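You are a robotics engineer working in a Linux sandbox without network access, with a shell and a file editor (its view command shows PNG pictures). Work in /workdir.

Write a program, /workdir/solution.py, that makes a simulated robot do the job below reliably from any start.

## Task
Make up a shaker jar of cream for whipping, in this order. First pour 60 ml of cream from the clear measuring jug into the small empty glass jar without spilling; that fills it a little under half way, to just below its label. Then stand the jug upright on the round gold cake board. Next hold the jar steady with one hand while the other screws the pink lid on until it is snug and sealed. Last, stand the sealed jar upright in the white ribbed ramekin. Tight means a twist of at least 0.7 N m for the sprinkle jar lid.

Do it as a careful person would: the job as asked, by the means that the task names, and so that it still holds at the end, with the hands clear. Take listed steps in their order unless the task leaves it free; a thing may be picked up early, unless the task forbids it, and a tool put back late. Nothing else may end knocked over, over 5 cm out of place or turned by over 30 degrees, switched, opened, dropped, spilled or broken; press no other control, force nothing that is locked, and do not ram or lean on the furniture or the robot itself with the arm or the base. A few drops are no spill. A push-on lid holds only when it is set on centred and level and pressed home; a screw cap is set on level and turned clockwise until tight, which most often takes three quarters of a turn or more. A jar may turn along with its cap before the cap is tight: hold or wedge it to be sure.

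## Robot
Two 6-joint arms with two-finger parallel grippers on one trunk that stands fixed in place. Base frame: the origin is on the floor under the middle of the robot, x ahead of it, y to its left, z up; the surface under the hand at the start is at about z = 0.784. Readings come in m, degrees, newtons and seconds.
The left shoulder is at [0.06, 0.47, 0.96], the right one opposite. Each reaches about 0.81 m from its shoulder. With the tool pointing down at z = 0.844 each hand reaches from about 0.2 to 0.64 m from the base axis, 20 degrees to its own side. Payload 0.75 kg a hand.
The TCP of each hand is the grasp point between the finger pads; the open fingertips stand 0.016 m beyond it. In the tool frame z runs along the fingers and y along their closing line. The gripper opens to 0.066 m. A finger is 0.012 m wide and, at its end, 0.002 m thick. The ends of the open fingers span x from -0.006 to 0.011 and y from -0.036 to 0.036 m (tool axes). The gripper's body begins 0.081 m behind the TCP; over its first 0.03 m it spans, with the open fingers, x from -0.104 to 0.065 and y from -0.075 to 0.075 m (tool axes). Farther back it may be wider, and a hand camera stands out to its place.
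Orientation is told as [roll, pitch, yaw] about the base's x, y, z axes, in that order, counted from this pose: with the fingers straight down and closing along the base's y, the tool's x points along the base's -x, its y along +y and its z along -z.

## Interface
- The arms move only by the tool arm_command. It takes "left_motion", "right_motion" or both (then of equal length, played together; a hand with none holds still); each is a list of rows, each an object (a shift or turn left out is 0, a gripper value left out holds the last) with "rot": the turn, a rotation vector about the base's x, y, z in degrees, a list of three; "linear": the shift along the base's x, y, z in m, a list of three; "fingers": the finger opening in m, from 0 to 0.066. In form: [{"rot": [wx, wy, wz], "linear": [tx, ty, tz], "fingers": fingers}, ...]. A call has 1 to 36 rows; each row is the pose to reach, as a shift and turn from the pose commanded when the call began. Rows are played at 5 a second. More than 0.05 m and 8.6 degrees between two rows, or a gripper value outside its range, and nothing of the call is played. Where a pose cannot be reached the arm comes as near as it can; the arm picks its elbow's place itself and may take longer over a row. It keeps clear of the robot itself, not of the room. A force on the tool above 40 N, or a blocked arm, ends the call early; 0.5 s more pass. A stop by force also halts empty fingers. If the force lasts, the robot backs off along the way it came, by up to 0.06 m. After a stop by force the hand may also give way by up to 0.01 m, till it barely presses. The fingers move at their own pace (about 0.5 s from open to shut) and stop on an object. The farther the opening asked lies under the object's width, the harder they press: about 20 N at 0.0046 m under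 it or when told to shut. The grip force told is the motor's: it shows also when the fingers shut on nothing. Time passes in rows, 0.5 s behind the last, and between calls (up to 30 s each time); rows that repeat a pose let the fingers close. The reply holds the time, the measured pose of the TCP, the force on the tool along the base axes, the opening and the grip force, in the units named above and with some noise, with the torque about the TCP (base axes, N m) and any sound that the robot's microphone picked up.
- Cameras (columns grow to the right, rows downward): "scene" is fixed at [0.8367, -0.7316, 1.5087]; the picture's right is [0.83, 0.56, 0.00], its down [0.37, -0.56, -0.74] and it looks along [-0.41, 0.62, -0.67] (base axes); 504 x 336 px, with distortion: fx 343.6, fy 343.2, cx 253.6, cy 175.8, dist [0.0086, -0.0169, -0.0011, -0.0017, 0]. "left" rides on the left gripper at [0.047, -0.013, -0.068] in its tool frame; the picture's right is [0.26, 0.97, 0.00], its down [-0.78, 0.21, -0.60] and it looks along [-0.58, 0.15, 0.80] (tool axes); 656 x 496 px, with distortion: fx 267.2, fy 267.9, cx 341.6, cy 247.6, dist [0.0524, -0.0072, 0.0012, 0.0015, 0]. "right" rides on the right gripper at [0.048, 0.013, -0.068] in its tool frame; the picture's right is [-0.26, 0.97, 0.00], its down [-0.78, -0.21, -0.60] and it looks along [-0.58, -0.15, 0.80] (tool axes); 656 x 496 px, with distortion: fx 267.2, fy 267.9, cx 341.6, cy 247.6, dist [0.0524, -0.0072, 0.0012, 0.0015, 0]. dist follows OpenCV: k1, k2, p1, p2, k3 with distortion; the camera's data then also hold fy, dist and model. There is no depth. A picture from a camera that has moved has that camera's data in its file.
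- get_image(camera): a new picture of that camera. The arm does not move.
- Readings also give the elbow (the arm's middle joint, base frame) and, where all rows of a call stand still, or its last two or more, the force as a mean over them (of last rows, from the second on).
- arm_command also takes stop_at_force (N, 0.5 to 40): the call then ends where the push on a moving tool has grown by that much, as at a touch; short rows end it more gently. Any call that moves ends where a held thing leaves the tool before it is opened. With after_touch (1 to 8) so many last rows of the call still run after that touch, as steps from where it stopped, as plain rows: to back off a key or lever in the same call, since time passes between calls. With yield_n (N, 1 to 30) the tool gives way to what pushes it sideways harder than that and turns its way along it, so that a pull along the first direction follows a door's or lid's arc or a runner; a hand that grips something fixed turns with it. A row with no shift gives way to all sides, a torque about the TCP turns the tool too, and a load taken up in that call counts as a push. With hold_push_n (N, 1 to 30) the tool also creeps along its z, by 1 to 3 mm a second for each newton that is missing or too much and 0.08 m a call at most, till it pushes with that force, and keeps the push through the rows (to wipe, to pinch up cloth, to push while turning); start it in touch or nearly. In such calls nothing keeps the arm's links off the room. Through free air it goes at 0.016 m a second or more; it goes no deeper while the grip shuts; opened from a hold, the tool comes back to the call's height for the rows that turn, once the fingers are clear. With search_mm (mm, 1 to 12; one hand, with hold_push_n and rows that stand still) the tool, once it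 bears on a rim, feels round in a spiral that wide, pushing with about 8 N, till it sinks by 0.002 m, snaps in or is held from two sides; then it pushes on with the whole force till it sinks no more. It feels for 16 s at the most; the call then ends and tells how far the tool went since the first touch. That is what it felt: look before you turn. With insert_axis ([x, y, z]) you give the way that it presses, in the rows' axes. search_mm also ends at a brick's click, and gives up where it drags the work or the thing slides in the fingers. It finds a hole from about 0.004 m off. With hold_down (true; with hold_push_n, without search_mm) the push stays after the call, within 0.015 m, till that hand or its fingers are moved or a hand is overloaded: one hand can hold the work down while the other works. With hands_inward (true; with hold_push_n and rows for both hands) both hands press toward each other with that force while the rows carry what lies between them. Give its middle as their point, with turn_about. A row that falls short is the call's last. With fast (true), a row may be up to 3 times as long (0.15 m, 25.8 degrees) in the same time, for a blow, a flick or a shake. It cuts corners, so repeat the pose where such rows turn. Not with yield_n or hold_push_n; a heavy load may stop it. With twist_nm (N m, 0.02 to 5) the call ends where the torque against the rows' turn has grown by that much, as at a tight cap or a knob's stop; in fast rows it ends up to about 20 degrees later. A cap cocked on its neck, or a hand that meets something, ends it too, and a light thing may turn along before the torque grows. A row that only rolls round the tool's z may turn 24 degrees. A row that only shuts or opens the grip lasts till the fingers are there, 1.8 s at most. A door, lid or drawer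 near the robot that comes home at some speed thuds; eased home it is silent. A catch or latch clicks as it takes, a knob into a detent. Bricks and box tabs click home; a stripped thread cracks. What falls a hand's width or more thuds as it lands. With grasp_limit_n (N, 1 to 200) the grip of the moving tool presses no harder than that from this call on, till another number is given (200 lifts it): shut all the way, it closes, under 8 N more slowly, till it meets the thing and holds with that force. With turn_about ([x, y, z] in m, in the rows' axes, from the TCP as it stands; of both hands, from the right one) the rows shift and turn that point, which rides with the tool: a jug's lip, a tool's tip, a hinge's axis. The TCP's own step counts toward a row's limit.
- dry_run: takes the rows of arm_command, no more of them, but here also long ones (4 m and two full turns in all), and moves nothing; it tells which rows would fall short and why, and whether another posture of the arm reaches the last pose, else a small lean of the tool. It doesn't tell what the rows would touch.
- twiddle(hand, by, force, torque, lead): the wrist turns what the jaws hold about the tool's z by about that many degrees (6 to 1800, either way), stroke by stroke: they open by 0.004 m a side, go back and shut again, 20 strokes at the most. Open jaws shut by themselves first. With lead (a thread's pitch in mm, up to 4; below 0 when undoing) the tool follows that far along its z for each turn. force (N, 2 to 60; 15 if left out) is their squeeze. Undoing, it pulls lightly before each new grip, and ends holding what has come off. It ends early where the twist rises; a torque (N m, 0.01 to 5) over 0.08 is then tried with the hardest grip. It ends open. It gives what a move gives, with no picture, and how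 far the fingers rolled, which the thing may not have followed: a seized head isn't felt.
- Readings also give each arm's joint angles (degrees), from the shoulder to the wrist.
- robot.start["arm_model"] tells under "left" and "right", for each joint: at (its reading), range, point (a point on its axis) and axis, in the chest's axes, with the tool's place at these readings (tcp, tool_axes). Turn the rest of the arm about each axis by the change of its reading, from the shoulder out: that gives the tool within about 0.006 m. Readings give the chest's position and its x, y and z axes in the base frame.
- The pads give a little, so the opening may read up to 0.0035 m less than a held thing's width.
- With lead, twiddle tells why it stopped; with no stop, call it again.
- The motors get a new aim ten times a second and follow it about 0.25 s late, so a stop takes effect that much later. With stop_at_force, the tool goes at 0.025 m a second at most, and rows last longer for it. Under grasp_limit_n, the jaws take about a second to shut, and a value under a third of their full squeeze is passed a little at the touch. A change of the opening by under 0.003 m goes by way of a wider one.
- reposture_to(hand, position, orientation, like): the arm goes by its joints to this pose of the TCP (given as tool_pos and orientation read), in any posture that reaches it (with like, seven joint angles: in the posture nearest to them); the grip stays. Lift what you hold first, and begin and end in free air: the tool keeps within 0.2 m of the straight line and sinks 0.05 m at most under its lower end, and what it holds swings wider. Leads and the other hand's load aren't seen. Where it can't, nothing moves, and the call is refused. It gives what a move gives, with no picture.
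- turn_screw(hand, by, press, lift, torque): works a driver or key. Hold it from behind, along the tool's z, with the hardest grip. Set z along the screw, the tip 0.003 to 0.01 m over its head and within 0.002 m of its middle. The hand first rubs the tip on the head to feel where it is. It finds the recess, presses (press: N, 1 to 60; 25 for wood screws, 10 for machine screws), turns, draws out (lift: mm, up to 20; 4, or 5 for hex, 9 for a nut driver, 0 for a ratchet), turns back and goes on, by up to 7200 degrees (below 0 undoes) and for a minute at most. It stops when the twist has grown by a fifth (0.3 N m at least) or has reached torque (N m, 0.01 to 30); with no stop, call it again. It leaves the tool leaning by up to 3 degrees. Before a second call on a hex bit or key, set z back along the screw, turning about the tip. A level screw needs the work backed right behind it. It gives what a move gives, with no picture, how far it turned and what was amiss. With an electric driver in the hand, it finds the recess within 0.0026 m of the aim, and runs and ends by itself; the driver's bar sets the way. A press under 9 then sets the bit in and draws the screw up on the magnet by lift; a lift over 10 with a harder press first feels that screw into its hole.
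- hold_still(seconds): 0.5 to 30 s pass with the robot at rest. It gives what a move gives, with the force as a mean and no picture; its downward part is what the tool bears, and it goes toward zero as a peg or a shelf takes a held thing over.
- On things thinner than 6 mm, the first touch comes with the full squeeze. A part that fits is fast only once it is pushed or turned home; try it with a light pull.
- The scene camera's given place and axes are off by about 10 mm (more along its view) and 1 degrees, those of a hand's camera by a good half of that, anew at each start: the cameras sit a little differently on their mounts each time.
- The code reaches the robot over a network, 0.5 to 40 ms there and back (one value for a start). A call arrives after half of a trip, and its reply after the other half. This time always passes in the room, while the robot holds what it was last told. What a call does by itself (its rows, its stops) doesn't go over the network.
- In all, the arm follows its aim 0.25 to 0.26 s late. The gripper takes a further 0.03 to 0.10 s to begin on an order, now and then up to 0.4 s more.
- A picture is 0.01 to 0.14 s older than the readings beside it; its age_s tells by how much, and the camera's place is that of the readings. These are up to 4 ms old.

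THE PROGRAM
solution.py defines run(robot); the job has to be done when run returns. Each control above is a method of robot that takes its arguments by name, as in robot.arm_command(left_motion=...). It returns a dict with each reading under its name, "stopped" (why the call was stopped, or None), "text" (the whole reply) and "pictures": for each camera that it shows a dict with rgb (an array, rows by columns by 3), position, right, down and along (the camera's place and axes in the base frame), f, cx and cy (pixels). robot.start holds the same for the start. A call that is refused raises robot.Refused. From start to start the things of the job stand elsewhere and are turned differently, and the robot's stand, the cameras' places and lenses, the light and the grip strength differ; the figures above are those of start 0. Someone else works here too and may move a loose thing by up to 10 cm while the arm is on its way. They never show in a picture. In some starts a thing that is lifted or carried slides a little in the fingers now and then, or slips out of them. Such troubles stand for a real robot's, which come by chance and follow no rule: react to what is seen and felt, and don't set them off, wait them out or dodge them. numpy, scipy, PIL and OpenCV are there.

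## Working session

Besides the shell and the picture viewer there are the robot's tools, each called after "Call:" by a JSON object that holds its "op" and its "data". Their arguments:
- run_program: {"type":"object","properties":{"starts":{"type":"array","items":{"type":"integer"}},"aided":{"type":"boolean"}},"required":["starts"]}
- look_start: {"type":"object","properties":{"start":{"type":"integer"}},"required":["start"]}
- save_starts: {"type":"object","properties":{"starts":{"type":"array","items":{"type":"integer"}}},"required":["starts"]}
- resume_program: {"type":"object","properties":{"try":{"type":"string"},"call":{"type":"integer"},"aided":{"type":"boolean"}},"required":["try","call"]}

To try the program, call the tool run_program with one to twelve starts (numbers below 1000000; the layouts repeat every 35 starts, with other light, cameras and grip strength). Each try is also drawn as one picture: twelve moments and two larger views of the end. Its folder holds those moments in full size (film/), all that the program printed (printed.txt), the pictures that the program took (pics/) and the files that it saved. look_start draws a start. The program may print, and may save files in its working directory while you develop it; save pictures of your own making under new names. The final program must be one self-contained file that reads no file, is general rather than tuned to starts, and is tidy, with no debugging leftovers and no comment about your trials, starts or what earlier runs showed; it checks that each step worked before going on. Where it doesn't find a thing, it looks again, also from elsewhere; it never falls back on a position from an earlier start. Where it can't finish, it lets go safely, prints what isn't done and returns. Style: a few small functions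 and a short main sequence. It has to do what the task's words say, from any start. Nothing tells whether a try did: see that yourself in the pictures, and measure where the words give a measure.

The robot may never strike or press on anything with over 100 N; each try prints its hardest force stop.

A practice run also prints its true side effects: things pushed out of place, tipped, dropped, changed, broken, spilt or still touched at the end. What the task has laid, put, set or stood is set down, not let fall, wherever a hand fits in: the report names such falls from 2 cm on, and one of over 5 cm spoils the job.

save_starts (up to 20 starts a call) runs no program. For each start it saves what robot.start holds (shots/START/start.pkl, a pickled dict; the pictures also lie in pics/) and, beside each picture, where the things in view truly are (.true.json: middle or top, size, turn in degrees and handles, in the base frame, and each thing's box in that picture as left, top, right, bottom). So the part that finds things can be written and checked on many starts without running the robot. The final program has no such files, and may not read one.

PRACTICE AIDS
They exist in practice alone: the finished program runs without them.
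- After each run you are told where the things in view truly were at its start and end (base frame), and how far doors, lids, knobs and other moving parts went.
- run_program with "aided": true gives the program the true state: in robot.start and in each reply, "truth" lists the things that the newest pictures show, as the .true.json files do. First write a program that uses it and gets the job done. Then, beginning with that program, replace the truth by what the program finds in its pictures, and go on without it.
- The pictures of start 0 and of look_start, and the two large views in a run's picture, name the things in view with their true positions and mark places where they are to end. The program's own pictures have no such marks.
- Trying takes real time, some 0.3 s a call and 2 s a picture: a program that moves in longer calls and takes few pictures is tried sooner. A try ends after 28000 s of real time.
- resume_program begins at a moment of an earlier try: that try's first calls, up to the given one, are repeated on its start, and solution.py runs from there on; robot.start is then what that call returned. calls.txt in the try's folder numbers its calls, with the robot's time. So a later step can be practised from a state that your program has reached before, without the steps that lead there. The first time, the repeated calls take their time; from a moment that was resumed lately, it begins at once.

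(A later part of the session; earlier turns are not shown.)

```bash
cd /workdir && ls && wc -l src/*.py && cat src/j_screw.py
```

```text
__pycache__
ba.py
build.py
d.py
dbg.py
dev.py
dg.sh
e1.py
ed.py
exp.py
exp2.py
fake.py
kfit.py
kfit2.py
kin.py
lay.py
main.py
mont.py
pics
pnp.py
rect.py
runs
sc.sh
sh.py
shots
sim.py
sims.sh
slide.py
solution.py
src
start0
t1.py
t10.py
t11.py
t12.py
t13.py
t14.py
t15.py
t15b.py
t16.py
t17.py
t18.py
t19.py
t2.py
t20.py
t21.py
t22.py
t3.py
t4.py
t40.py
t41.py
t42.py
t43.py
t44.py
t45.py
t46.py
t47.py
t48.py
t49.py
t5.py
t50.py
t51.py
t52.py
t53.py
t54.py
t55.py
t56.py
t57.py
t6.py
t7.py
t8.py
t9.py
tg.sh
tmp
  146 src/a_geometry.py
   58 src/b_view.py
  236 src/c_find.py
   80 src/d_calib.py
  206 src/e_arm.py
  134 src/f_plan.py
  169 src/g_look.py
  224 src/h_move.py
  148 src/i_pour.py
  175 src/j_screw.py
   61 src/k_main.py
 1637 total
# ---------------------------------------------------------------- screwing the lid on

HOLD_GRIP = shift(z=0.058) @ pointing(11) @ shift(z=-0.003)
STROKE_START, STROKE, LEAST_TURN = 18, 80, 200
LID_HOVER, JAR_RIM, LID_SEAT = 0.112, 0.093, 0.0835
SNUG, TIGHT, AMPLY_TIGHT, WRIST_FRICTION = 0.25, 0.7, 0.86, 0.08


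def holds(cell, name):
    """Sides from which the right hand can hold the jar while the left turns its lid, each with its room to spare."""
    sides = on_table(cell.spot(name), np.arange(15, 110, 7.5))
    strokes = sides[:, None] @ shift(z=LID_HOVER) @ turn('z', STROKE_START - STROKE * np.arange(3) / 2)
    room = np.minimum(rate(cell.right, (sides @ HOLD_GRIP)[:, None] @ STAND_OFF, -1, cell.posts([name])),
                      rate(cell.left, strokes @ LID_GRIPS[0], 1, cell.posts([name]), swung=False))
    return [(sides[i], room[i]) for i in np.argsort(-room) if room[i] > ENOUGH]


def lid_plans(cell):
    """Ways to bring the lid over the jar, each with the side from which the jar is held."""
    for side, room in holds(cell, 'jar'):
        holder = swept(cell.right, side @ HOLD_GRIP, -1) - (0, 0, 0, 0.024)
        goal = side @ shift(z=LID_HOVER) @ turn('z', [[STROKE_START]])
        for plan in itertools.islice(plans(cell, 'lid', [cell.left], LID_GRIPS[:1], goal, holder), 1):
            yield plan._replace(room=min(room, plan.room)), side


def lid_room(cell):
    with cell.supposing('jug', on_table(cell.spot('board'), -45)):
        return room_of(lid_plans(cell))


def bring_lid_in_reach(cell):
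    """See that the lid lies where the left hand can take it while the right one holds the jar at some place."""
    def suits(pose):
        with cell.supposing('jar', pose):
            return lid_room(cell) > 0.007

    def room():
        take = take_room(cell.left, 'lid', LID_GRIPS[0], 1)[1].max()
        return take if take > ENOUGH and any(map(suits, resting_poses(cell, 'jar', 0.015))) else 0

    make_room(cell, 'lid', LID_GRIPS, room)


def outreach(arm):
    return length((place(arm.pose) - SHOULDER[arm.side])[:2])


def sinking(arm, depth):
    """The turn of the shoulder that lowers the hand by that much. The other joints, which would jerk, stand still."""
    return np.multiply.outer(np.degrees(depth / outreach(arm)), SHOULDER_DOWN)


def lower_lid(arm, side):
    """Lower the lid over the jar's neck. While it bears on the rim instead, rub it round in growing circles."""
    on_rim = arm.model.joints(lifted(side, JAR_RIM) @ turn('z', STROKE_START) @ arm.grip, arm.bend)
    arm.glide(arm.model.tool(on_rim - sinking(arm, 0.008)), step=0.004)
    arm.settle(0.0007)
    above, phase = arm.q, np.linspace(0, 2 * np.pi, 12)
    arm.follow(above + sinking(arm, np.linspace(0.003, 0.0185, 5)), learn=False)
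    for radius in (0.0015, 0.003, 0.0045):
        if place(arm.load_pose)[2] - TABLE > JAR_RIM - 0.003:
            rub = np.outer(np.cos(phase) / outreach(arm), SHOULDER_ROUND) + np.outer(np.sin(phase) / HAND, WRIST_BEND)
            arm.follow(above + sinking(arm, 0.0185) + np.degrees(radius * np.r_[rub, 0 * rub[:1]]), learn=False)


def centred(cell, name, side):
    """The side, moved to where the left hand's camera shows the jar."""
    pose = locate(cell, name, [cell.view(cell.left)])
    if pose is None or length(place(pose) - place(side)) > 0.03:
        raise Trouble('the jar is not where it was')
    cell.things[name] = on_table(place(pose), bearing(side[:2, 0]))
    return cell.things[name]


def set_lid_on(cell):
    """Take hold of the jar and set the lid on its neck. Returns the side from which the jar is held."""
    bring_lid_in_reach(cell)
    make_room(cell, 'jar', JAR_GRIPS, lambda: room_of(lid_plans(cell)))
    plan, side = best(lid_plans(cell), 'put the lid on')
    arm, holder = cell.arms
    grasp(holder, 'jar', side @ HOLD_GRIP @ STAND_OFF, -1)
    side = centred(cell, 'jar', side)
    pick_up(plan, alone=True)
    carry(plan)
    inspect(arm, [cell.view(arm)])
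    lower_lid(arm, side)
    del cell.things['jar'], cell.things['lid']
    cell.things['shaker'], arm.load, cell.turned = side, None, 0
    return side


def twist(cell):
    """Turn the lid clockwise by a stroke, bearing lightly on it. Returns True if it got snug."""
    arm, first = cell.left, cell.left.q[5]
    stopped = arm.play([arm.command + 1.3 * SHOULDER_DOWN + STROKE * CLOCKWISE], twist_nm=SNUG)
    cell.turned += arm.q[5] - first
    return stopped and cell.turned > LEAST_TURN


def renew_hold(cell, side):
    """Take the jar afresh with the right hand, for under a hard twist it creeps along the fingers."""
    cell.left.set_fingers(0.06)
    cell.right.set_fingers(OPEN)
    side = centred(cell, 'shaker', side)
    cell.right.glide(side @ HOLD_GRIP, step=0.003)
    cell.right.set_fingers(0)
    return side


def wrench(arm, press):
    """Bear on the lid, by that angle of the shoulder, and turn it on in small steps. Returns the greatest twist."""
    most = 0
    arm.play([arm.command + press * SHOULDER_DOWN])
    for _ in range(7):
        arm.play([arm.command + 4 * CLOCKWISE])
        most = max(most, arm.reading('wrist_torque')[2])
        if most > AMPLY_TIGHT:
            break
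    arm.play([arm.command - press * SHOULDER_DOWN - 2 * CLOCKWISE])
    return most


def tighten(cell, side):
    """Turn the snug lid tight. The harder the hand bears on it, the more the table helps to hold the jar."""
    most = 0
    for press in (3, 4, 4.5, 5):
        side = renew_hold(cell, side)
        regrip(cell.left, side)
        most = max(most, wrench(cell.left, press))
        if most > AMPLY_TIGHT:
            break
    return most


def stroke_start(side):
    return lifted(side, LID_SEAT - 0.001) @ turn('z', STROKE_START) @ LID_GRIPS[0]


def regrip(arm, side):
    arm.set_fingers(0.06)
    arm.glide(stroke_start(side), swing=6)
    arm.settle()
    arm.set_fingers(0)
    if not arm.grips('lid'):
        raise Trouble('the fingers missed the lid')


def take_hold_again(cell):
    """Take hold of the jar that has its lid on already, and of the lid. Returns the side from which the jar is held."""
    make_room(cell, 'shaker', JAR_GRIPS, lambda: next((room for _, room in holds(cell, 'shaker')), 0))
    side, _ = best(iter(holds(cell, 'shaker')), 'hold the jar')
    grasp(cell.right, 'shaker', side @ HOLD_GRIP @ STAND_OFF, -1)
    side = centred(cell, 'shaker', side)
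    grasp(cell.left, 'shaker', shift(z=np.array([0.028, 0.02, 0])) @ stroke_start(side), 1, alone=True)
    return side


def screw_lid(cell):
    side = set_lid_on(cell) if 'lid' in cell.things else take_hold_again(cell)
    for _ in range(10):
        regrip(cell.left, side)
        if twist(cell):
            break
    else:
        raise Trouble('the lid does not take on the thread')
    cell.tightness = tighten(cell, side)
    if not is_sealed(cell):
        raise Trouble('the lid does not get tight')


def seat_jar(cell):
    stand(cell, 'shaker', SHAKER_GRIPS, 'ramekin')
```

```bash
cd /workdir && cat exp.py && cat src/k_main.py && cat build.py && cat tmp/resume.txt
```

```text
def _tilt(arm, side, tilt=12, out=0.004):
    mouth = lifted(side, JAR_RIM) @ turn('z', STROKE_START)
    way = mouth @ shift(np.array([out, out, -0.003, 0]), 0, np.array([0.009, -0.004, -0.008, -0.011])) @ turn('y', [tilt, tilt, tilt, 0]) @ arm.grip
    arm.glide(way[0], step=0.004)
    arm.settle(0.001)
    for w in way[1:]:
        arm.trace(line(arm.model.tool(arm.aim), w, 0.002, 2), learn=False)
def _spin(arm, side):
    on_rim = arm.model.joints(lifted(side, JAR_RIM) @ turn('z', STROKE_START) @ arm.grip, arm.bend)
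    arm.glide(arm.model.tool(on_rim - sinking(arm, 0.008)), step=0.004)
    arm.settle(0.001)
    above, phase = arm.q, np.linspace(0, 2 * np.pi, 25)
    arm.follow(above + sinking(arm, np.linspace(0.003, 0.0185, 5)), learn=False)
    for radius in (0.002, 0.004):
        if place(arm.load_pose)[2] - TABLE > JAR_RIM - 0.004:
            rub = np.outer(np.cos(phase) / outreach(arm), SHOULDER_ROUND) + np.outer(np.sin(phase) / HAND, WRIST_BEND)
            arm.follow(above + sinking(arm, 0.0155) + arm.friction * SHOULDER_DOWN + np.degrees(radius * rub) + np.outer(14 * (1 - np.cos(2 * phase)), CLOCKWISE), learn=False)
def _state():
    t = _S['truth']; return (np.subtract(t['lid'][:3], t['jar'][:3]) * 1000).round(), t['lid'][4], t['jar'][4]
def run(robot):
    cell = Cell(_R(robot))
    plan, side = best(lid_plans(cell), 'put the lid on')
    arm, holder = cell.arms
    grasp(holder, 'jar', side @ HOLD_GRIP @ STAND_OFF, -1)
    side = cell.side = centred(cell, 'jar', side)
    pick_up(plan, alone=True)
    carry(plan)
    inspect(arm, [cell.view(arm)])
    _save('mid'); print(_S['n'])
    for off in ((0, 0), (0, .003), (.003, 0), (0, -.003), (-.003, 0), (0, .005), (0, -.005)):
        for f in (_tilt, _spin):
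            _p('TRIAL', f.__name__, off)
            try: f(arm, side @ shift(*off))
            except Trouble as t: _p(t)
            _p('RESULT', f.__name__, off, *_state())
            arm.follow(arm.q - sinking(arm, np.linspace(.004, .024, 6)), learn=False)
            arm.glide(lifted(side, LID_HOVER) @ turn('z', STROKE_START) @ arm.grip)
            inspect(arm, [cell.view(arm)])
    pickle.dump(_S['views'], open('views.pkl', 'wb'))
# ---------------------------------------------------------------- the job

def is_filled(cell):
    return cell.level > FILL_LEVEL - 0.0022


def is_sealed(cell):
    return cell.tightness > TIGHT + WRIST_FRICTION


def stands_on(name, base, cell):
    return not cell.holder(name) and length(cell.spot(name) - cell.spot(base)) < SEATS[base][0] / 2


Step = namedtuple('Step', 'words load do done')
STEPS = (Step('pour the cream into the jar', 'jug', pour_cream, is_filled),
         Step('stand the jug on the cake board', 'jug', park_jug, partial(stands_on, 'jug', 'board')),
         Step('screw the lid on', None, screw_lid, is_sealed),
         Step('stand the jar in the ramekin', 'shaker', seat_jar, partial(stands_on, 'shaker', 'ramekin')))
ROUNDS = 14


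def clear_hands(cell):
    """Open the hands that carry nothing and take them out of the way, the upper one first."""
    for arm in sorted(cell.arms, key=lambda arm: -place(arm.pose)[2]):
        if arm.around and not (arm.load and arm.grips(arm.load)):
            let_go(arm)
        if cell.calibrated and arm.load in (None, 'lid'):
            park(arm)


def set_loads_down(cell, but=None):
    for name in {arm.load for arm in cell.arms} - {None, but}:
        make_room(cell, name)


def give_up(cell, steps):
    for tidy in (clear_hands, set_loads_down):
        with suppress(Trouble, ValueError):
            tidy(cell)
    print('Not done:', '; '.join(step.words for step in steps))


def run(robot):
    cell, steps, sure = Cell(robot), STEPS, False
    for _ in range(ROUNDS):
        try:
            if not sure:
                clear_hands(cell)
                look_around(cell)
            steps = list(itertools.dropwhile(lambda step: step.done(cell), STEPS))
            if not steps:
                print(f'Done: about {cell.poured * 1e6:.0f} ml of cream, sealed with {cell.tightness:.2f} N m.')
                return
            set_loads_down(cell, but=steps[0].load)
            steps[0].do(cell)
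            sure = cell.holder('jug')
        except (Trouble, ValueError) as trouble:  # a fit with nothing to go on raises ValueError
            cell.note(str(trouble))
            sure = False
    give_up(cell, steps)
import glob,sys
src=''.join(open(f).read() for f in sorted(glob.glob('/workdir/src/*.py'))).rstrip()+'\n'
mark="    return poses[chosen] if"; assert src.count(mark)==1
dev=src.replace(mark,"    fit_outline.last = [int(count) for count in counts], place(poses[chosen]) - place(guesses[0])\n"+mark)
open('/workdir/main.py','w').write(dev)
if __name__=='__main__':
    open('/workdir/solution.py','w').write((dev if sys.argv[1:] else src)+''.join('\n\n'+open(f).read() for f in sys.argv[1:]))
/workdir/runs/037_start115/state_446_screw_lid.pkl
```

```bash
cd /workdir && cat src/a_geometry.py src/e_arm.py
```

```text
"""Make up a shaker jar of cream: pour, park the jug, screw the lid on, stand the jar in the ramekin.

Lengths are in metres and angles in degrees. Poses are 4 x 4 matrices in the base frame.
"""
import itertools
from collections import namedtuple
from contextlib import contextmanager, suppress
from functools import partial

import cv2
import numpy as np
from scipy.optimize import brentq, least_squares
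from scipy.spatial.distance import cdist
from scipy.spatial.transform import Rotation

TABLE = 0.784
UP = np.array([0.0, 0.0, 1.0])


class Trouble(Exception):
    """A step did not go as planned and has to be taken up afresh."""


# ---------------------------------------------------------------- geometry

def turn(axis, angle):
    """Rotation about the x, y or z axis; an array of angles gives a stack of poses."""
    a = np.radians(angle)
    i, j = {'x': (1, 2), 'y': (2, 0), 'z': (0, 1)}[axis]
    pose = np.tile(np.eye(4), np.shape(a) + (1, 1))
    pose[..., i, i] = pose[..., j, j] = np.cos(a)
    pose[..., j, i], pose[..., i, j] = np.sin(a), -np.sin(a)
    return pose


def shift(x=0.0, y=0.0, z=0.0):
    """Translation; arrays give a stack of poses."""
    xyz = np.stack(np.broadcast_arrays(x, y, z), -1)
    pose = np.tile(np.eye(4), xyz.shape[:-1] + (1, 1))
    pose[..., :3, 3] = xyz
    return pose


def nudge(rotation, offset):
    """Pose made of a rotation vector and a translation."""
    pose = shift(*offset)
    pose[:3, :3] = cv2.Rodrigues(np.radians(np.asarray(rotation, float)))[0]
    return pose


def on_table(xy, yaw=0.0, height=0.0):
    return shift(xy[0], xy[1], TABLE + height) @ turn('z', yaw)


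def lifted(pose, height):
    """The pose moved straight up or down to that height above the table."""
    return shift(z=TABLE + height - pose[..., 2, 3]) @ pose


def pointing(dip):
    """Tool attitude: fingers along +x and dipping below the level, the hand camera underneath."""
    return turn('y', 90 + dip)


def place(pose):
    return pose[..., :3, 3]


def moved(pose, points):
    return points @ np.swapaxes(pose[..., :3, :3], -1, -2) + pose[..., None, :3, 3]


def length(vector):
    return np.linalg.norm(vector, axis=-1)


def bearing(vector):
    return np.degrees(np.arctan2(vector[..., 1], vector[..., 0]))


def wrap(angle):
    return (angle + 180) % 360 - 180


def rotation_between(a, b):
    """Rotation vector, in base axes, that turns pose a into pose b."""
    return Rotation.from_matrix(b[..., :3, :3] @ np.swapaxes(a[..., :3, :3], -1, -2)).as_rotvec(degrees=True)


def line(a, b, step=0.012, swing=3.0):
    """Poses on the straight way from a to b, without a."""
    rotation, offset = rotation_between(a, b), place(b) - place(a)
    count = int(max(length(offset) / step, length(rotation) / swing)) + 1
    part = np.arange(1, count + 1)[:, None] / count
    poses = shift(*(place(a) + part * offset).T)
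    poses[:, :3, :3] = Rotation.from_rotvec(part * rotation, degrees=True).as_matrix() @ a[:3, :3]
    return poses


def route(*poses, **pace):
    return np.concatenate([line(a, b, **pace) for a, b in zip(poses, poses[1:])])


def circle(radius, height, count=90):
    a = np.linspace(0, 2 * np.pi, count, endpoint=False)
    return np.c_[radius * np.cos(a), radius * np.sin(a), np.full(count, height)]


# ---------------------------------------------------------------- kinematics

SHOULDER = {'left': np.array([0.06, 0.47, 0.96]), 'right': np.array([0.06, -0.47, 0.96])}
JOINT_SIGNS = {'left': np.array([-1, 1, 1, -1, 1, -1]), 'right': np.ones(6)}
UPPER_ARM, FOREARM, HAND, ELBOW_BEND = 0.30585, 0.300, 0.1997, 11.227
JOINT_LOW = np.array([-120, -100, 28, -175, -105, -175])
JOINT_HIGH = np.array([120, 70, 165, 175, 126, 175])
SHOULDER_ROUND, SHOULDER_DOWN, WRIST_BEND, CLOCKWISE = np.eye(6)[[0, 1, 4, 5]]
LENS_AT = np.array([0.047, 0, -0.068])


def limbs(side, q):
    """Poses of the elbow, the wrist and the tool for joint angles q (one set or a stack)."""
    q = np.moveaxis(np.asarray(q, float), -1, 0)
    elbow = shift(*SHOULDER[side]) @ turn('z', q[0]) @ turn('y', q[1] + ELBOW_BEND) @ shift(z=UPPER_ARM)
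    wrist = elbow @ turn('y', q[2] - ELBOW_BEND) @ shift(z=FOREARM)
    return elbow, wrist, wrist @ turn('z', q[3]) @ turn('y', q[4]) @ turn('z', q[5]) @ shift(z=HAND)


def forward(side, q):
    return limbs(side, q)[2]


def inverse(side, pose, bend):
    """Joint angles for tool poses, with the wrist bent the way of the sign bend; NaN if out of reach."""
    wrist = place(pose) - HAND * pose[..., :3, 2] - SHOULDER[side]
    span = length(wrist)
    span = np.where((span > 0.05) & (span < UPPER_ARM + FOREARM - 0.003), span, np.nan)
    lean = np.arctan2(length(wrist[..., :2]), wrist[..., 2])
    upper = np.degrees(lean - np.arccos((UPPER_ARM**2 + span**2 - FOREARM**2) / (2 * UPPER_ARM * span)))
    fore = np.degrees(lean + np.arccos((FOREARM**2 + span**2 - UPPER_ARM**2) / (2 * FOREARM * span)))
    m = turn('y', -fore) @ turn('z', -bearing(wrist)) @ pose
    hand = np.degrees([np.arctan2(bend * m[..., 1, 2], bend * m[..., 0, 2]),
                       bend * np.arccos(np.clip(m[..., 2, 2], -1, 1)),
                       np.arctan2(bend * m[..., 2, 1], -bend * m[..., 2, 0])])
    return np.stack([bearing(wrist), upper - ELBOW_BEND, fore - upper + ELBOW_BEND, *hand], -1)


# ---------------------------------------------------------------- arms

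OPEN = 0.066
PARKED = np.array([0.0, -20, 90, 0, 90, 0])
SAG = np.array([0, -1, -0.35, 0, 0, 0])
FRICTION = np.array([0.12, 1.1, 0.45, 0.3, 0.45, 0.33])
GRIPPED = {'jug': (0.0008, 0.024), 'jar': (0.044, 0.056), 'lid': (0.036, 0.047), 'shaker': (0.036, 0.056)}
SEATS = {'board': (0.06, 0.002), 'ramekin': (0.03, 0.011)}


class Arm:
    """One arm. Its joints stick, so each is commanded beyond its aim by its sag and its friction."""

    def __init__(self, cell, side):
        self.cell, self.side, self.model = cell, side, Model(side)
        self.sag, self.friction = SAG.copy(), FRICTION.copy()
        self.aim = self.command = self.q
        self.around, self.load, self.grip, self.bare_sag = None, None, None, None
        self.shunned = []

    def reading(self, name):
        return np.array(self.cell.reply[f'{self.side}_{name}'])

    @property
    def q(self):
        coarse = np.delete(self.reading('joint angles'), 2) * JOINT_SIGNS[self.side]
        roll, pitch, yaw = self.reading('orientation')
        told = shift(*self.reading('tool_pos')) @ turn('z', yaw) @ turn('y', pitch) @ turn('x', roll) @ pointing(90)
        fine = inverse(self.side, told, np.sign(coarse[4]))
        return fine if np.abs(fine - coarse).max() < 0.3 else coarse

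    @property
    def pose(self):
        return self.model.tool(self.q)

    @property
    def bend(self):
        return np.sign(self.q[4])

    @property
    def gap(self):
        return float(self.reading('finger_gap'))

    @property
    def load_pose(self):
        return self.pose @ np.linalg.inv(self.grip)

    def grips(self, name):
        least, most = GRIPPED[name]
        return least < self.gap < most

    def jump(self, q, splits=3):
        """Go to q by the joints, through free air. If that is refused, bend the wrist over in legs, then use rows."""
        pose = forward(self.side, q + self.sag)
        angles = Rotation.from_matrix((pose @ pointing(90))[:3, :3]).as_euler('xyz', degrees=True)
        like = np.insert(q * JOINT_SIGNS[self.side], 2, 0)
        try:
            stopped = self.cell.call('reposture_to', hand=self.side, position=place(pose).tolist(),
                                     orientation=angles.tolist(), like=like.tolist())
        except Trouble:
            if np.sign(q[4]) == self.bend or not splits:
                return self.swing(q)
            self.jump(max(np.linspace(self.q, q, 6)[2:4], key=lambda between: abs(between[4])), splits - 1)
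            return self.jump(q, splits - 1)
        self.aim, self.command = q, q + self.sag
        if stopped or np.abs(self.q - q).max() > 15:
            self.aim, self.command = self.q, self.q + self.sag
            raise Trouble(stopped or f'the {self.side} arm took another posture')

    def play(self, commands, fingers=None, **options):
        """Play joint commands as rows. Returns True if the twist asked for in options ended them."""
        commands = np.concatenate([np.linspace(a, b, 1 + len(line(*forward(self.side, [a, b]), 0.045, 8.3)))[1:]
                                   for a, b in zip([self.command, *commands], commands)])
        for first in range(0, len(commands), 36):
            begin, part = forward(self.side, self.command), commands[first:first + 36]
            rows = [{'linear': (place(pose) - place(begin)).tolist(), 'rot': rotation_between(begin, pose).tolist(),
                     **({} if fingers is None else {'fingers': fingers})} for pose in forward(self.side, part)]
            stopped = self.cell.call('arm_command', **{f'{self.side}_motion': rows}, **options)
            self.command = part[-1]
            if stopped:
                self.aim, self.command = self.q, self.q + self.sag
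                if 'torque grew' in stopped:
                    return True
                if 'reach' in stopped or not self.load:
                    self.shunned.append(part[-1])
                raise Trouble(stopped)
        return False

    def follow(self, path, learn=True):
        """Follow a joint path, and learn sag and friction from where the hand comes to rest.

        Little is learnt if it rests well above its aim, for then something may be bearing it up.
        """
        way = np.clip(np.diff([self.q, *path], axis=0) / 0.08, -1, 1)
        commands = path + self.sag + self.friction * way
        self.play([*commands, commands[-1], commands[-1], path[-1] + self.sag])
        self.aim = path[-1]
        if self.load and not self.grips(self.load):
            raise Trouble(f'the {self.load} has slipped out of the hand')
        if learn:
            miss = np.clip(self.aim - self.q, -1.5, 1.5) * (1 if self.miss[2] < 0.006 else 0.3)
            share = 0.8 if len(path) > 1 else 0.5
            self.sag = np.clip(self.sag + share * miss * np.abs(way[-1]), SAG - 2.5, SAG + 2.5)
            self.friction = np.clip(self.friction + (1 - share) * miss * way[-1], 0.2 * FRICTION, 1.6 * FRICTION)

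    def swing(self, q):
        count = int(np.abs(q - self.q).max() / 2.5) + 1
        self.follow(np.linspace(self.q, q, count + 1)[1:])

    def trace(self, poses, learn=True):
        path = self.model.joints(poses, self.bend)
        if not np.abs(np.diff([self.q, *path], axis=0)).max() < 30:
            raise Trouble(f'the {self.side} arm cannot follow its way')
        self.follow(path, learn)

    def glide(self, *poses, learn=True, **pace):
        self.trace(route(self.pose, *poses, **pace), learn)

    @property
    def miss(self):
        return place(self.pose) - place(self.model.tool(self.aim))

    def settle(self, within=0.001):
        for _ in range(4):
            if length(self.miss) > within or np.abs(self.aim - self.q).max() > 600 * within:
                self.follow(self.aim[None])

    def set_fingers(self, gap):
        self.play([self.command] * 2, fingers=gap)
        if gap and abs(self.gap - gap) > 0.003:
            self.cell.call('hold_still', seconds=0.7)


class Cell:
    """The robot, its latest readings, and where the things are known to stand."""

    def __init__(self, robot):
        self.robot, self.reply = robot, robot.start
        self.arms = self.left, self.right = Arm(self, 'left'), Arm(self, 'right')
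        self.things, self.free_spots, self.clutter = {}, [], [(0.5, 0, 1, 0.16)]
        self.calibrated, self.level, self.turned, self.tightness = False, JAR_FLOOR, 0, 0
        self.dice, self.troubles = np.random.default_rng(0), set()

    @property
    def poured(self):
        return JAR_AREA * (self.level - JAR_FLOOR)

    def call(self, control, **arguments):
        """Use one of the robot's controls. Returns why it ended early, if it did."""
        try:
            self.reply = getattr(self.robot, control)(**arguments)
        except self.robot.Refused as refusal:
            raise Trouble(f'{control} was refused: {refusal}') from refusal
        return self.reply['stopped'] or ('out of reach' if 'out of reach' in self.reply['text'] else None)

    def view(self, arm=None, wait=0.5):
        """A new picture from that arm's camera, or else from the scene camera."""
        camera = arm.side if arm else 'scene'
        if arm and wait:
            self.call('hold_still', seconds=wait)
        return View(self.robot.get_image(camera=camera)['pictures'][camera], arm)

    def note(self, trouble):
        """Tell of a trouble. If it came up before, the arms shun their present postures from now on."""
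        print(f'Looking again: {trouble}.')
        if trouble in self.troubles:
            for arm in self.arms:
                arm.shunned.append(arm.q)
        self.troubles.add(trouble)

    def other(self, arm):
        return self.right if arm is self.left else self.left

    def holder(self, name):
        return next((arm for arm in self.arms if arm.load == name), None)

    def shape(self, name):
        return partial(cream_points, CREAM - self.poured) if name == 'jug' else None

    def floor(self, name, spot):
        """The height of what the thing stands on at that spot."""
        base = 'ramekin' if name == 'shaker' else 'board'
        radius, height = SEATS[base]
        return height if name != base and length(spot - self.spot(base)) < radius else 0.0

    @contextmanager
    def supposing(self, name, pose):
        """Lets a job be planned as if the thing stood at that pose."""
        real, loads = self.things[name], [arm.load for arm in self.arms]
        self.things[name], self.left.load, self.right.load = pose, None, None
        yield
        self.things[name], self.left.load, self.right.load = real, *loads

    def spot(self, name):
        return place(self.things[name])[:2]

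    def posts(self, without=()):
        """Upright cylinders (x, y, radius, top) that the hands must keep clear of."""
        skipped = {'board', self.left.load, self.right.load, *without}
        posts = [(*place(pose)[:2], KINDS[name].radius, place(pose)[2] - TABLE + KINDS[name].top)
                 for name, pose in self.things.items() if name not in skipped]
        if 'jug' in self.things.keys() - skipped:
            posts += [(*place(self.things['jug'] @ shift(x))[:2], 0.016, 0.146) for x in (-0.056, 0.07, 0.088)]
        return np.array([*posts, *self.clutter])
```

```bash
cd /workdir && cat src/g_look.py src/h_move.py
```

```text
# ---------------------------------------------------------------- looking

SLIDING = np.array([0, 0, 0, 0.01, 0.01, 0])
ACROSS = np.array([0, 0, 0, 0.002, 0.006, 0.006])
LANDMARKS = ('board', 'lid', 'jug')


def tour(arm, spots, count):
    """Views of the spots from postures high above the table that are as unlike each other as can be."""
    cell = arm.cell
    q = cell.dice.uniform([10, -25, 35, -90, 25, -170], [70, 40, 130, 90, 115, 170], (30000, 6))
    q[:, 0] *= JOINT_SIGNS[arm.side][0]
    x, _, z = place(forward(arm.side, q)).T
    q = q[(x > 0.2) & (z > TABLE + 0.27) & (z < TABLE + 0.44)]
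    shown = sum(sees(arm.model.tool(q), np.r_[spot, TABLE]) for spot in spots)
    shown = shown * (clearance(arm_balls(arm, q, OPEN), cell.posts(), all_balls(cell.other(arm))) > 0.04)
    q = q[shown == shown.max()]
    chosen = [q[0]]
    while len(chosen) < count:
        chosen.append(q[cdist(q, chosen, 'seuclidean', V=q.var(0) + 1).min(1).argmax()])
    views = []
    while chosen:
        travel(arm, chosen.pop(np.abs(chosen - arm.q).max(1).argmin()))
        views.append(cell.view(arm))
    park(arm)
    return views


def locate(cell, name, views):
    """The thing's pose, or None. It is sought near where it last stood, right there, and all over the table."""
    known = cell.things.get(name)
    spots = [] if known is None else [search(views, name, cell.spot(name), 0.14), cell.spot(name)]
    for spot in itertools.chain(spots, map(partial(search, views), [name])):
        if spot is not None:
            pose = on_table(spot, height=cell.floor(name, spot))
            if (pose := fit_outline(views, name, pose, pose, SLIDING, cell.shape(name), share=0.22)) is not None:
                return pose
    return None


def turned_jug(cell, pose, views):
    """The pose, turned as the jug's handle and scale show. That has to be plain as long as the jug is needed."""
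    poses = pose @ turn('z', np.arange(0, 360, 0.5))
    match = np.mean([handle_match(view, poses) + scale_match(view, poses) for view in views], 0)
    if match.max() < 0.25 and not (is_filled(cell) and stands_on('jug', 'board', cell)):
        raise Trouble('the handle of the jug is not to be seen')
    return poses[match.argmax()]


def lid_is_on(cell, views):
    if is_sealed(cell) or cell.holder('shaker'):
        return True
    return is_filled(cell) and not cell.holder('lid') and locate(cell, 'shaker', views) is not None


def take_stock(cell, views):
    """Find all the things that are not in a hand.

    The jar with its lid on is one thing, the shaker. A thing that a laden arm hides is checked again before its use.
    """
    names = ['board', 'ramekin', 'jug'] + (['shaker'] if lid_is_on(cell, views) else ['jar', 'lid'])
    for name in itertools.filterfalse(cell.holder, names):
        pose = locate(cell, name, views)
        if pose is not None:
            cell.things[name] = turned_jug(cell, pose, views) if name == 'jug' else pose
        elif not (name in cell.things and any(arm.load for arm in cell.arms)):
            raise Trouble(f'the {name} is not to be seen')
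    cell.things = {name: cell.things[name] for name in names}


def survey(cell):
    """Look at the table from many sides, calibrate the arms by what they show, and find the things."""
    scene = cell.view()
    spots = {name: spot for name in LANDMARKS if (spot := search([scene], name)) is not None}
    for arm in cell.arms:
        arm.model = Model(arm.side)
        arm.jump(PARKED)
    views = [view for arm in cell.arms for view in tour(arm, [(0.45, -0.05), *spots.values()], 11)]
    for name in set(LANDMARKS) - set(spots):
        found = [spot for view in views if (spot := search([view], name)) is not None]
        if not found:
            raise Trouble(f'the {name} is not to be seen')
        spots[name] = np.median(found, 0)
    if max(calibrate(views, spots).values()) > 0.7:
        raise Trouble('the views do not agree with each other')
    take_stock(cell, views)
    cell.free_spots, cell.clutter = table_map(views, {name: cell.spot(name) for name in cell.things})
    cell.calibrated = True


def look_around(cell):
    if not cell.calibrated:
        return survey(cell)
    eyes = [arm for arm in cell.arms if not arm.load]
    take_stock(cell, [view for arm in eyes for view in tour(arm, [*map(cell.spot, cell.things)], 6 // len(eyes))])


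def lookouts(point, dips=(62, 50, 38, 28)):
    """Tool poses all round the point with the camera turned to it, the better ones first."""
    choices = itertools.product((0.2, 0.26, 0.33, 0.42, 0.52), dips, (0, 180), range(0, 360, 15))
    distance, dip, roll, yaw = np.array(list(choices)).T
    sight = shift(*point) @ turn('z', yaw) @ pointing(dip) @ turn('z', roll)
    return sight @ shift(z=-distance) @ turn('y', 25) @ shift(*-LENS_AT)


def sight_points(name, pose):
    return moved(pose, circle(0.7 * KINDS[name].radius, KINDS[name].height, 4))


def in_sight(cell, tools, points, screens):
    """For each tool pose, the share of the points that its camera sees past the screens and the other things."""
    posts = cell.posts()
    aside = posts[cdist(posts[:, :2], points[:, :2]).min(1) > posts[:, 2] + 0.03]
    things = [(x, y, TABLE + top - radius * part, radius) for x, y, radius, top in aside for part in (0.7, 1.7)]
    return np.mean([sees(tools, point, np.array([*screens, *things])) for point in points], 0)


def choose_lookout(eye, tools, points, others, screens):
    """A posture, from those tool poses, that is clear of the others and shows the points past the screens, or None."""
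    room = np.concatenate([rate(eye, tools[:, None], bend, eye.cell.posts(), others=others) for bend in (1, -1)])
    q = np.concatenate([eye.model.joints(tools, bend) for bend in (1, -1)])[room > ENOUGH]
    merit = (room - np.tile(np.linspace(0, 0.012, len(tools)), 2))[room > ENOUGH] - 2e-5 * np.abs(q - eye.q).max(1)
    shown = in_sight(eye.cell, eye.model.tool(q), points, screens)
    ranked = [q[i] for i in np.argsort(-merit - 0.05 * shown) if shown[i] > 0.7]
    return next((posture for posture in ranked[:30] if free_way(eye, posture)), None)


def watch(arm, name, pose, others, screens):
    """Choose the eye for the arm's work, and return it.

    That is the other hand, brought to where it sees the thing at that pose past the screens and is clear of the others.
    If there is no such place, it is the arm itself.
    """
    eye, points = arm.cell.other(arm), sight_points(name, pose)
    q = choose_lookout(eye, lookouts(points.mean(0)), points, others, screens)
    if q is None:
        park(eye)
        return arm
    travel(eye, q)
    return eye


def confirm(cell, name, view):
    """Make sure that the thing still stands where it is known to. Returns the place at which the view shows it."""
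    known = cell.things[name]
    sight = place(known) + KINDS[name].height * UP - place(view.pose)
    axes = turn('z', bearing(sight)) @ turn('y', np.degrees(np.arcsin(-sight[2] / length(sight))))
    pose = fit_outline([view], name, known, axes, ACROSS, cell.shape(name))
    if pose is None or length(place(pose) - place(known)) > 0.0035 + 0.01 * length(sight):
        raise Trouble(f'the {name} is not where it was')
    return place(pose)


def glance(arm, name, eye):
    """Confirm the thing's place if the eye can see it past the arm."""
    cell, screens = arm.cell, () if eye is arm and not arm.load else all_balls(arm)
    if in_sight(cell, eye.pose[None], sight_points(name, cell.things[name]), screens)[0] > 0.7:
        confirm(cell, name, cell.view(eye, wait=0))


def come_down(arm, q, name, eye):
    """Lower the hand to the posture q beside the thing, leg by leg, while the eye sees that the thing stays put."""
    travel(arm, raised(arm, q, 0.6))
    for part in np.linspace(0.48, 0, 5):
        glance(arm, name, eye)
        arm.swing(raised(arm, q, part))
    confirm(arm.cell, name, arm.cell.view(eye, wait=0))


# ---------------------------------------------------------------- picking and placing

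Plan = namedtuple('Plan', 'name arm bend grip start height goal room')

STAND_OFF = shift(z=np.array([-0.068, -0.034, 0]))
HANDLE_GRIPS = [shift(0.0955, 0, 0.095) @ turn('z', side) @ pointing(5) @ shift(z=0.013) for side in (90, -90)]
JUG_GRIPS = HANDLE_GRIPS + [shift(0.077, 0, 0.124) @ turn('z', side) @ pointing(90) for side in (0, 180)]
JAR_GRIPS = [shift(z=0.047) @ pointing(dip) @ shift(z=-0.003) for dip in (30, 48)]
LID_GRIPS = [shift(z=0.009) @ pointing(dip) @ shift(z=-0.009) for dip in (90, 65, 48)]
SHAKER_GRIPS = [shift(z=0.0875) @ pointing(dip) @ shift(z=-0.006) for dip in (90, 70, 50, 35)]
SLIDES = shift(z=np.array([0, -0.01, -0.02]))
PLAY = np.array([0.5, 3, 0.5, 0.004, 0.0005, 0.005])
JUG_PLAY, TILTED_JUG_PLAY = np.array([1, 3, 1, 0.002, 0.002, 0.005]), np.array([1, 0, 1, 0.002, 0.002, 0.004])


def opening(name):
    return 0.034 if name == 'jug' else OPEN


def any_way_round(poses):
    return (np.reshape(poses, (-1, 1, 4, 4)) @ turn('z', np.arange(0, 360, 15))).reshape(-1, 4, 4)


def load_room(cell, name, poses, without=()):
    return clearance(balls_at(poses, LOAD_BALLS[name]), cell.posts([name, *without]), ())


def take_room(arm, name, grip, bend, others=()):
    """The poses as which the thing may be gripped, and for each the room there is to do so."""
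    pose, posts = arm.cell.things[name], arm.cell.posts([name])
    if arm.load == name:
        return arm.load_pose[None], np.array([AMPLE])
    poses = pose[None] if name == 'jug' else any_way_round(pose)
    return poses, rate(arm, (poses @ grip)[:, None] @ STAND_OFF, bend, posts, opening(name), others)


def carry_way(plan, **pace):
    return route(lifted(plan.start, plan.height), lifted(plan.goal, plan.height), **pace) @ plan.grip


def plans(cell, name, arms, grips, goals, others=()):
    """Ways to take the thing to one of the goals, the roomiest and shortest first.

    A goal is a pose to set it down at, or a row of poses for it to pass through.
    """
    holder, posts, gap = cell.holder(name), cell.posts([name]), opening(name)
    ends, options = goals if goals.ndim == 3 else goals[:, 0], []
    for arm, bend, grip in [(holder, holder.bend, holder.grip)] if holder else itertools.product(arms, (1, -1), grips):
        starts, take = take_room(arm, name, grip, bend, others)
        if take.max() > ENOUGH:
            ways = (goals @ grip)[:, None] @ STAND_OFF if goals.ndim == 3 else goals @ grip
            room = np.minimum.outer(take, rate(arm, ways, bend, posts, gap, others, swung=goals.ndim == 3))
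            effort = cdist(*(arm.model.joints(poses @ grip, bend) for poses in (starts, ends)))
            merit = np.where(room > ENOUGH, room - 3e-5 * effort - 1e-5 * len(options), -1)
            options += [(merit[i, j], Plan(name, arm, bend, grip, starts[i], 0, ends[j], room[i, j]))
                        for j, i in enumerate(merit.argmax(0)) if merit[i, j] > -1]
    for _, plan in sorted(options, key=lambda option: -option[0]):
        lowest = max(plan.start[2, 3] - TABLE, plan.goal[2, 3] - TABLE, 0.018)
        load = balls_at(np.linalg.inv(plan.grip), LOAD_BALLS[name])
        for height in sorted({max(height, lowest) for height in (0, 0.04, 0.075, 0.12)}):
            way = carry_way(plan._replace(height=height), step=0.025, swing=8)
            if rate(plan.arm, way[None], plan.bend, posts, gap, others, load, swung=False)[0] > ENOUGH:
                yield plan._replace(height=height)
                break


def best(choices, what):
    choice = next(choices, None)
    if choice is None:
        raise Trouble(f'no way to {what}')
    return choice


def swept(arm, tools, bend, bare=False):
    q = arm.model.joints(tools, bend)
    return arm_balls(arm, q, arm.gap).reshape(-1, 4) if bare else all_balls(arm, q)


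def views_of(name, arm, eye):
    """Pictures of a thing at the arm's fingers: from the eye and, of a small thing, from the arm's own camera."""
    return [arm.cell.view(camera) for camera in ([eye] if name == 'jug' or eye is arm else [eye, arm])]


def grasp(arm, name, way, bend, alone=False):
    """Approach the thing through three tool poses and close the hand. Returns the eye that saw the thing stay put."""
    cell, q, eye = arm.cell, arm.model.joints(way, bend), arm
    arm.set_fingers(opening(name))
    if not alone:
        park(arm)
        postures = [*q, *(raised(arm, q[0], part) for part in (0.3, 0.6, 1))]
        eye = watch(arm, name, cell.things[name], all_balls(arm, postures), all_balls(arm, q[:2]))
    come_down(arm, q[0], name, eye)
    arm.around = name
    arm.glide(way[1])
    arm.settle(0.0015)
    confirm(cell, name, cell.view(eye, wait=0))
    arm.glide(way[2], step=0.006, learn=False)
    arm.set_fingers(0)
    if not arm.grips(name):
        raise Trouble(f'the fingers missed the {name}')
    return eye


def pick_up(plan, alone=False):
    arm = plan.arm
    eye = grasp(arm, plan.name, plan.start @ plan.grip @ STAND_OFF, plan.bend, alone)
    arm.load, arm.grip, arm.bare_sag = plan.name, plan.grip, arm.sag
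    arm.glide(lifted(plan.start, 0.018) @ arm.grip, step=0.004)
    arm.settle(0.002)
    inspect(arm, views_of(plan.name, arm, eye))


def inspect(arm, views):
    """See how the load sits in the hand. Returns whether the views show it."""
    name, pivot, play = arm.load, arm.pose, PLAY
    if name == 'jug':
        pivot[:3, :3] = arm.load_pose[:3, :3]
        play = JUG_PLAY if pivot[2, 2] > 0.9 else TILTED_JUG_PLAY
    pose = fit_outline(views, name, arm.load_pose @ SLIDES, pivot, play, arm.cell.shape(name))
    if pose is not None:
        arm.grip = np.linalg.inv(pose) @ arm.pose
    return pose is not None


def carry(plan):
    arm, end = plan.arm, lifted(plan.goal, max(place(plan.goal)[2] - TABLE, min(plan.height, 0.04)))
    arm.trace(route(arm.load_pose, lifted(arm.load_pose, plan.height), lifted(plan.goal, plan.height), end) @ arm.grip)


def put_down(arm, goal):
    arm.glide(shift(z=0.008) @ goal @ arm.grip, step=0.006)
    arm.settle(0.002)
    arm.sag = arm.bare_sag
    arm.glide(shift(z=-0.003) @ goal @ arm.grip, step=0.002, learn=False)
    arm.cell.things[arm.load] = goal
    let_go(arm)


def draw_back(arm, drop=0.0):
    start = shift(z=-drop) @ arm.pose
    way = route(arm.pose, start, start @ STAND_OFF[0])
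    in_reach = arm.model.joints(way, arm.bend)[:, 2] > JOINT_LOW[2]
    arm.trace(way[:max(1, in_reach.sum())], learn=False)


def let_go(arm):
    """Open the hand and draw it back. At the jug's handle it ducks under the bow, and feels that it has come free."""
    name, arm.around, arm.load = arm.around, None, None
    arm.set_fingers(opening(name))
    if name != 'jug' or abs(arm.pose[2, 2]) > 0.5:
        return draw_back(arm)
    for drop in (0.008, 0.004, 0):
        draw_back(arm, drop)
        arm.set_fingers(0)
        caught = arm.grips(name)
        arm.set_fingers(opening(name))
        if not caught:
            break


def transfer(cell, plan, onto=None):
    """Pick the thing up, unless it is held already, and set it down at the plan's goal."""
    arm = plan.arm
    if not arm.load:
        pick_up(plan)
    tools = np.concatenate([carry_way(plan, step=0.04, swing=15), plan.goal @ plan.grip @ STAND_OFF])
    screens = swept(arm, tools[-4:-2], plan.bend, bare=True)
    eye = watch(arm, plan.name, plan.goal, swept(arm, tools, plan.bend), screens)
    if onto:
        glance(arm, onto, eye)
    carry(plan)
    views = views_of(plan.name, arm, eye)
    if onto != 'board':  # the cream does not stand out against the gold
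        inspect(arm, views)
    if onto and eye is not arm:
        confirm(cell, onto, views[0])
    put_down(arm, plan.goal)
    park(eye)
    park(arm)


def room_of(choices):
    return next((choice[0].room for choice in choices), 0)


def handy_turn(spot):
    """The way in which the jug's handle should point at that spot, to suit the right hand."""
    return bearing(spot - SHOULDER['right'][:2]) - 60


def resting_poses(cell, name, margin):
    """Poses at which the thing could be set down on the table, the nearest first."""
    here = cell.spot(name)
    for spot in sorted([here, *cell.free_spots], key=lambda spot: length(spot - here)):
        poses = on_table(spot, handy_turn(spot) + np.array([0, 15] if name == 'jug' else [0]))
        if length(spot - cell.spot('board')) > 0.095 + KINDS[name].radius:
            yield from poses[load_room(cell, name, poses) > (0.01 if spot is here else margin)]


def make_room(cell, name, grips=(), room=lambda: AMPLE):
    """If the job ahead has little room, or the thing is in a hand, set it down where the job has more."""
    for wanted, margin in ((0.014, 0.04), (0.007, 0.015), (-np.inf, 0.015)):
        if not cell.holder(name) and room() > 0.75 * wanted:
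            return
        for pose in resting_poses(cell, name, margin):
            with cell.supposing(name, pose):
                better = room() > wanted
            goals = pose[None] if name == 'jug' and wanted > 0 else any_way_round(pose)
            if better and (plan := next(plans(cell, name, cell.arms, grips, goals), None)):
                transfer(cell, plan)
                return look_around(cell)
    raise Trouble(f'no place to set the {name} down')


def stand(cell, name, grips, base):
    """Stand the thing on the middle of its base; by way of the table if no hand can take it straight there."""
    def choices():
        return plans(cell, name, cell.arms, grips, any_way_round(on_table(cell.spot(base), height=SEATS[base][1])))

    if not any(choices()):
        make_room(cell, name, grips, lambda: room_of(zip(choices())))
    transfer(cell, best(choices(), f'move the {name}'), base)
```

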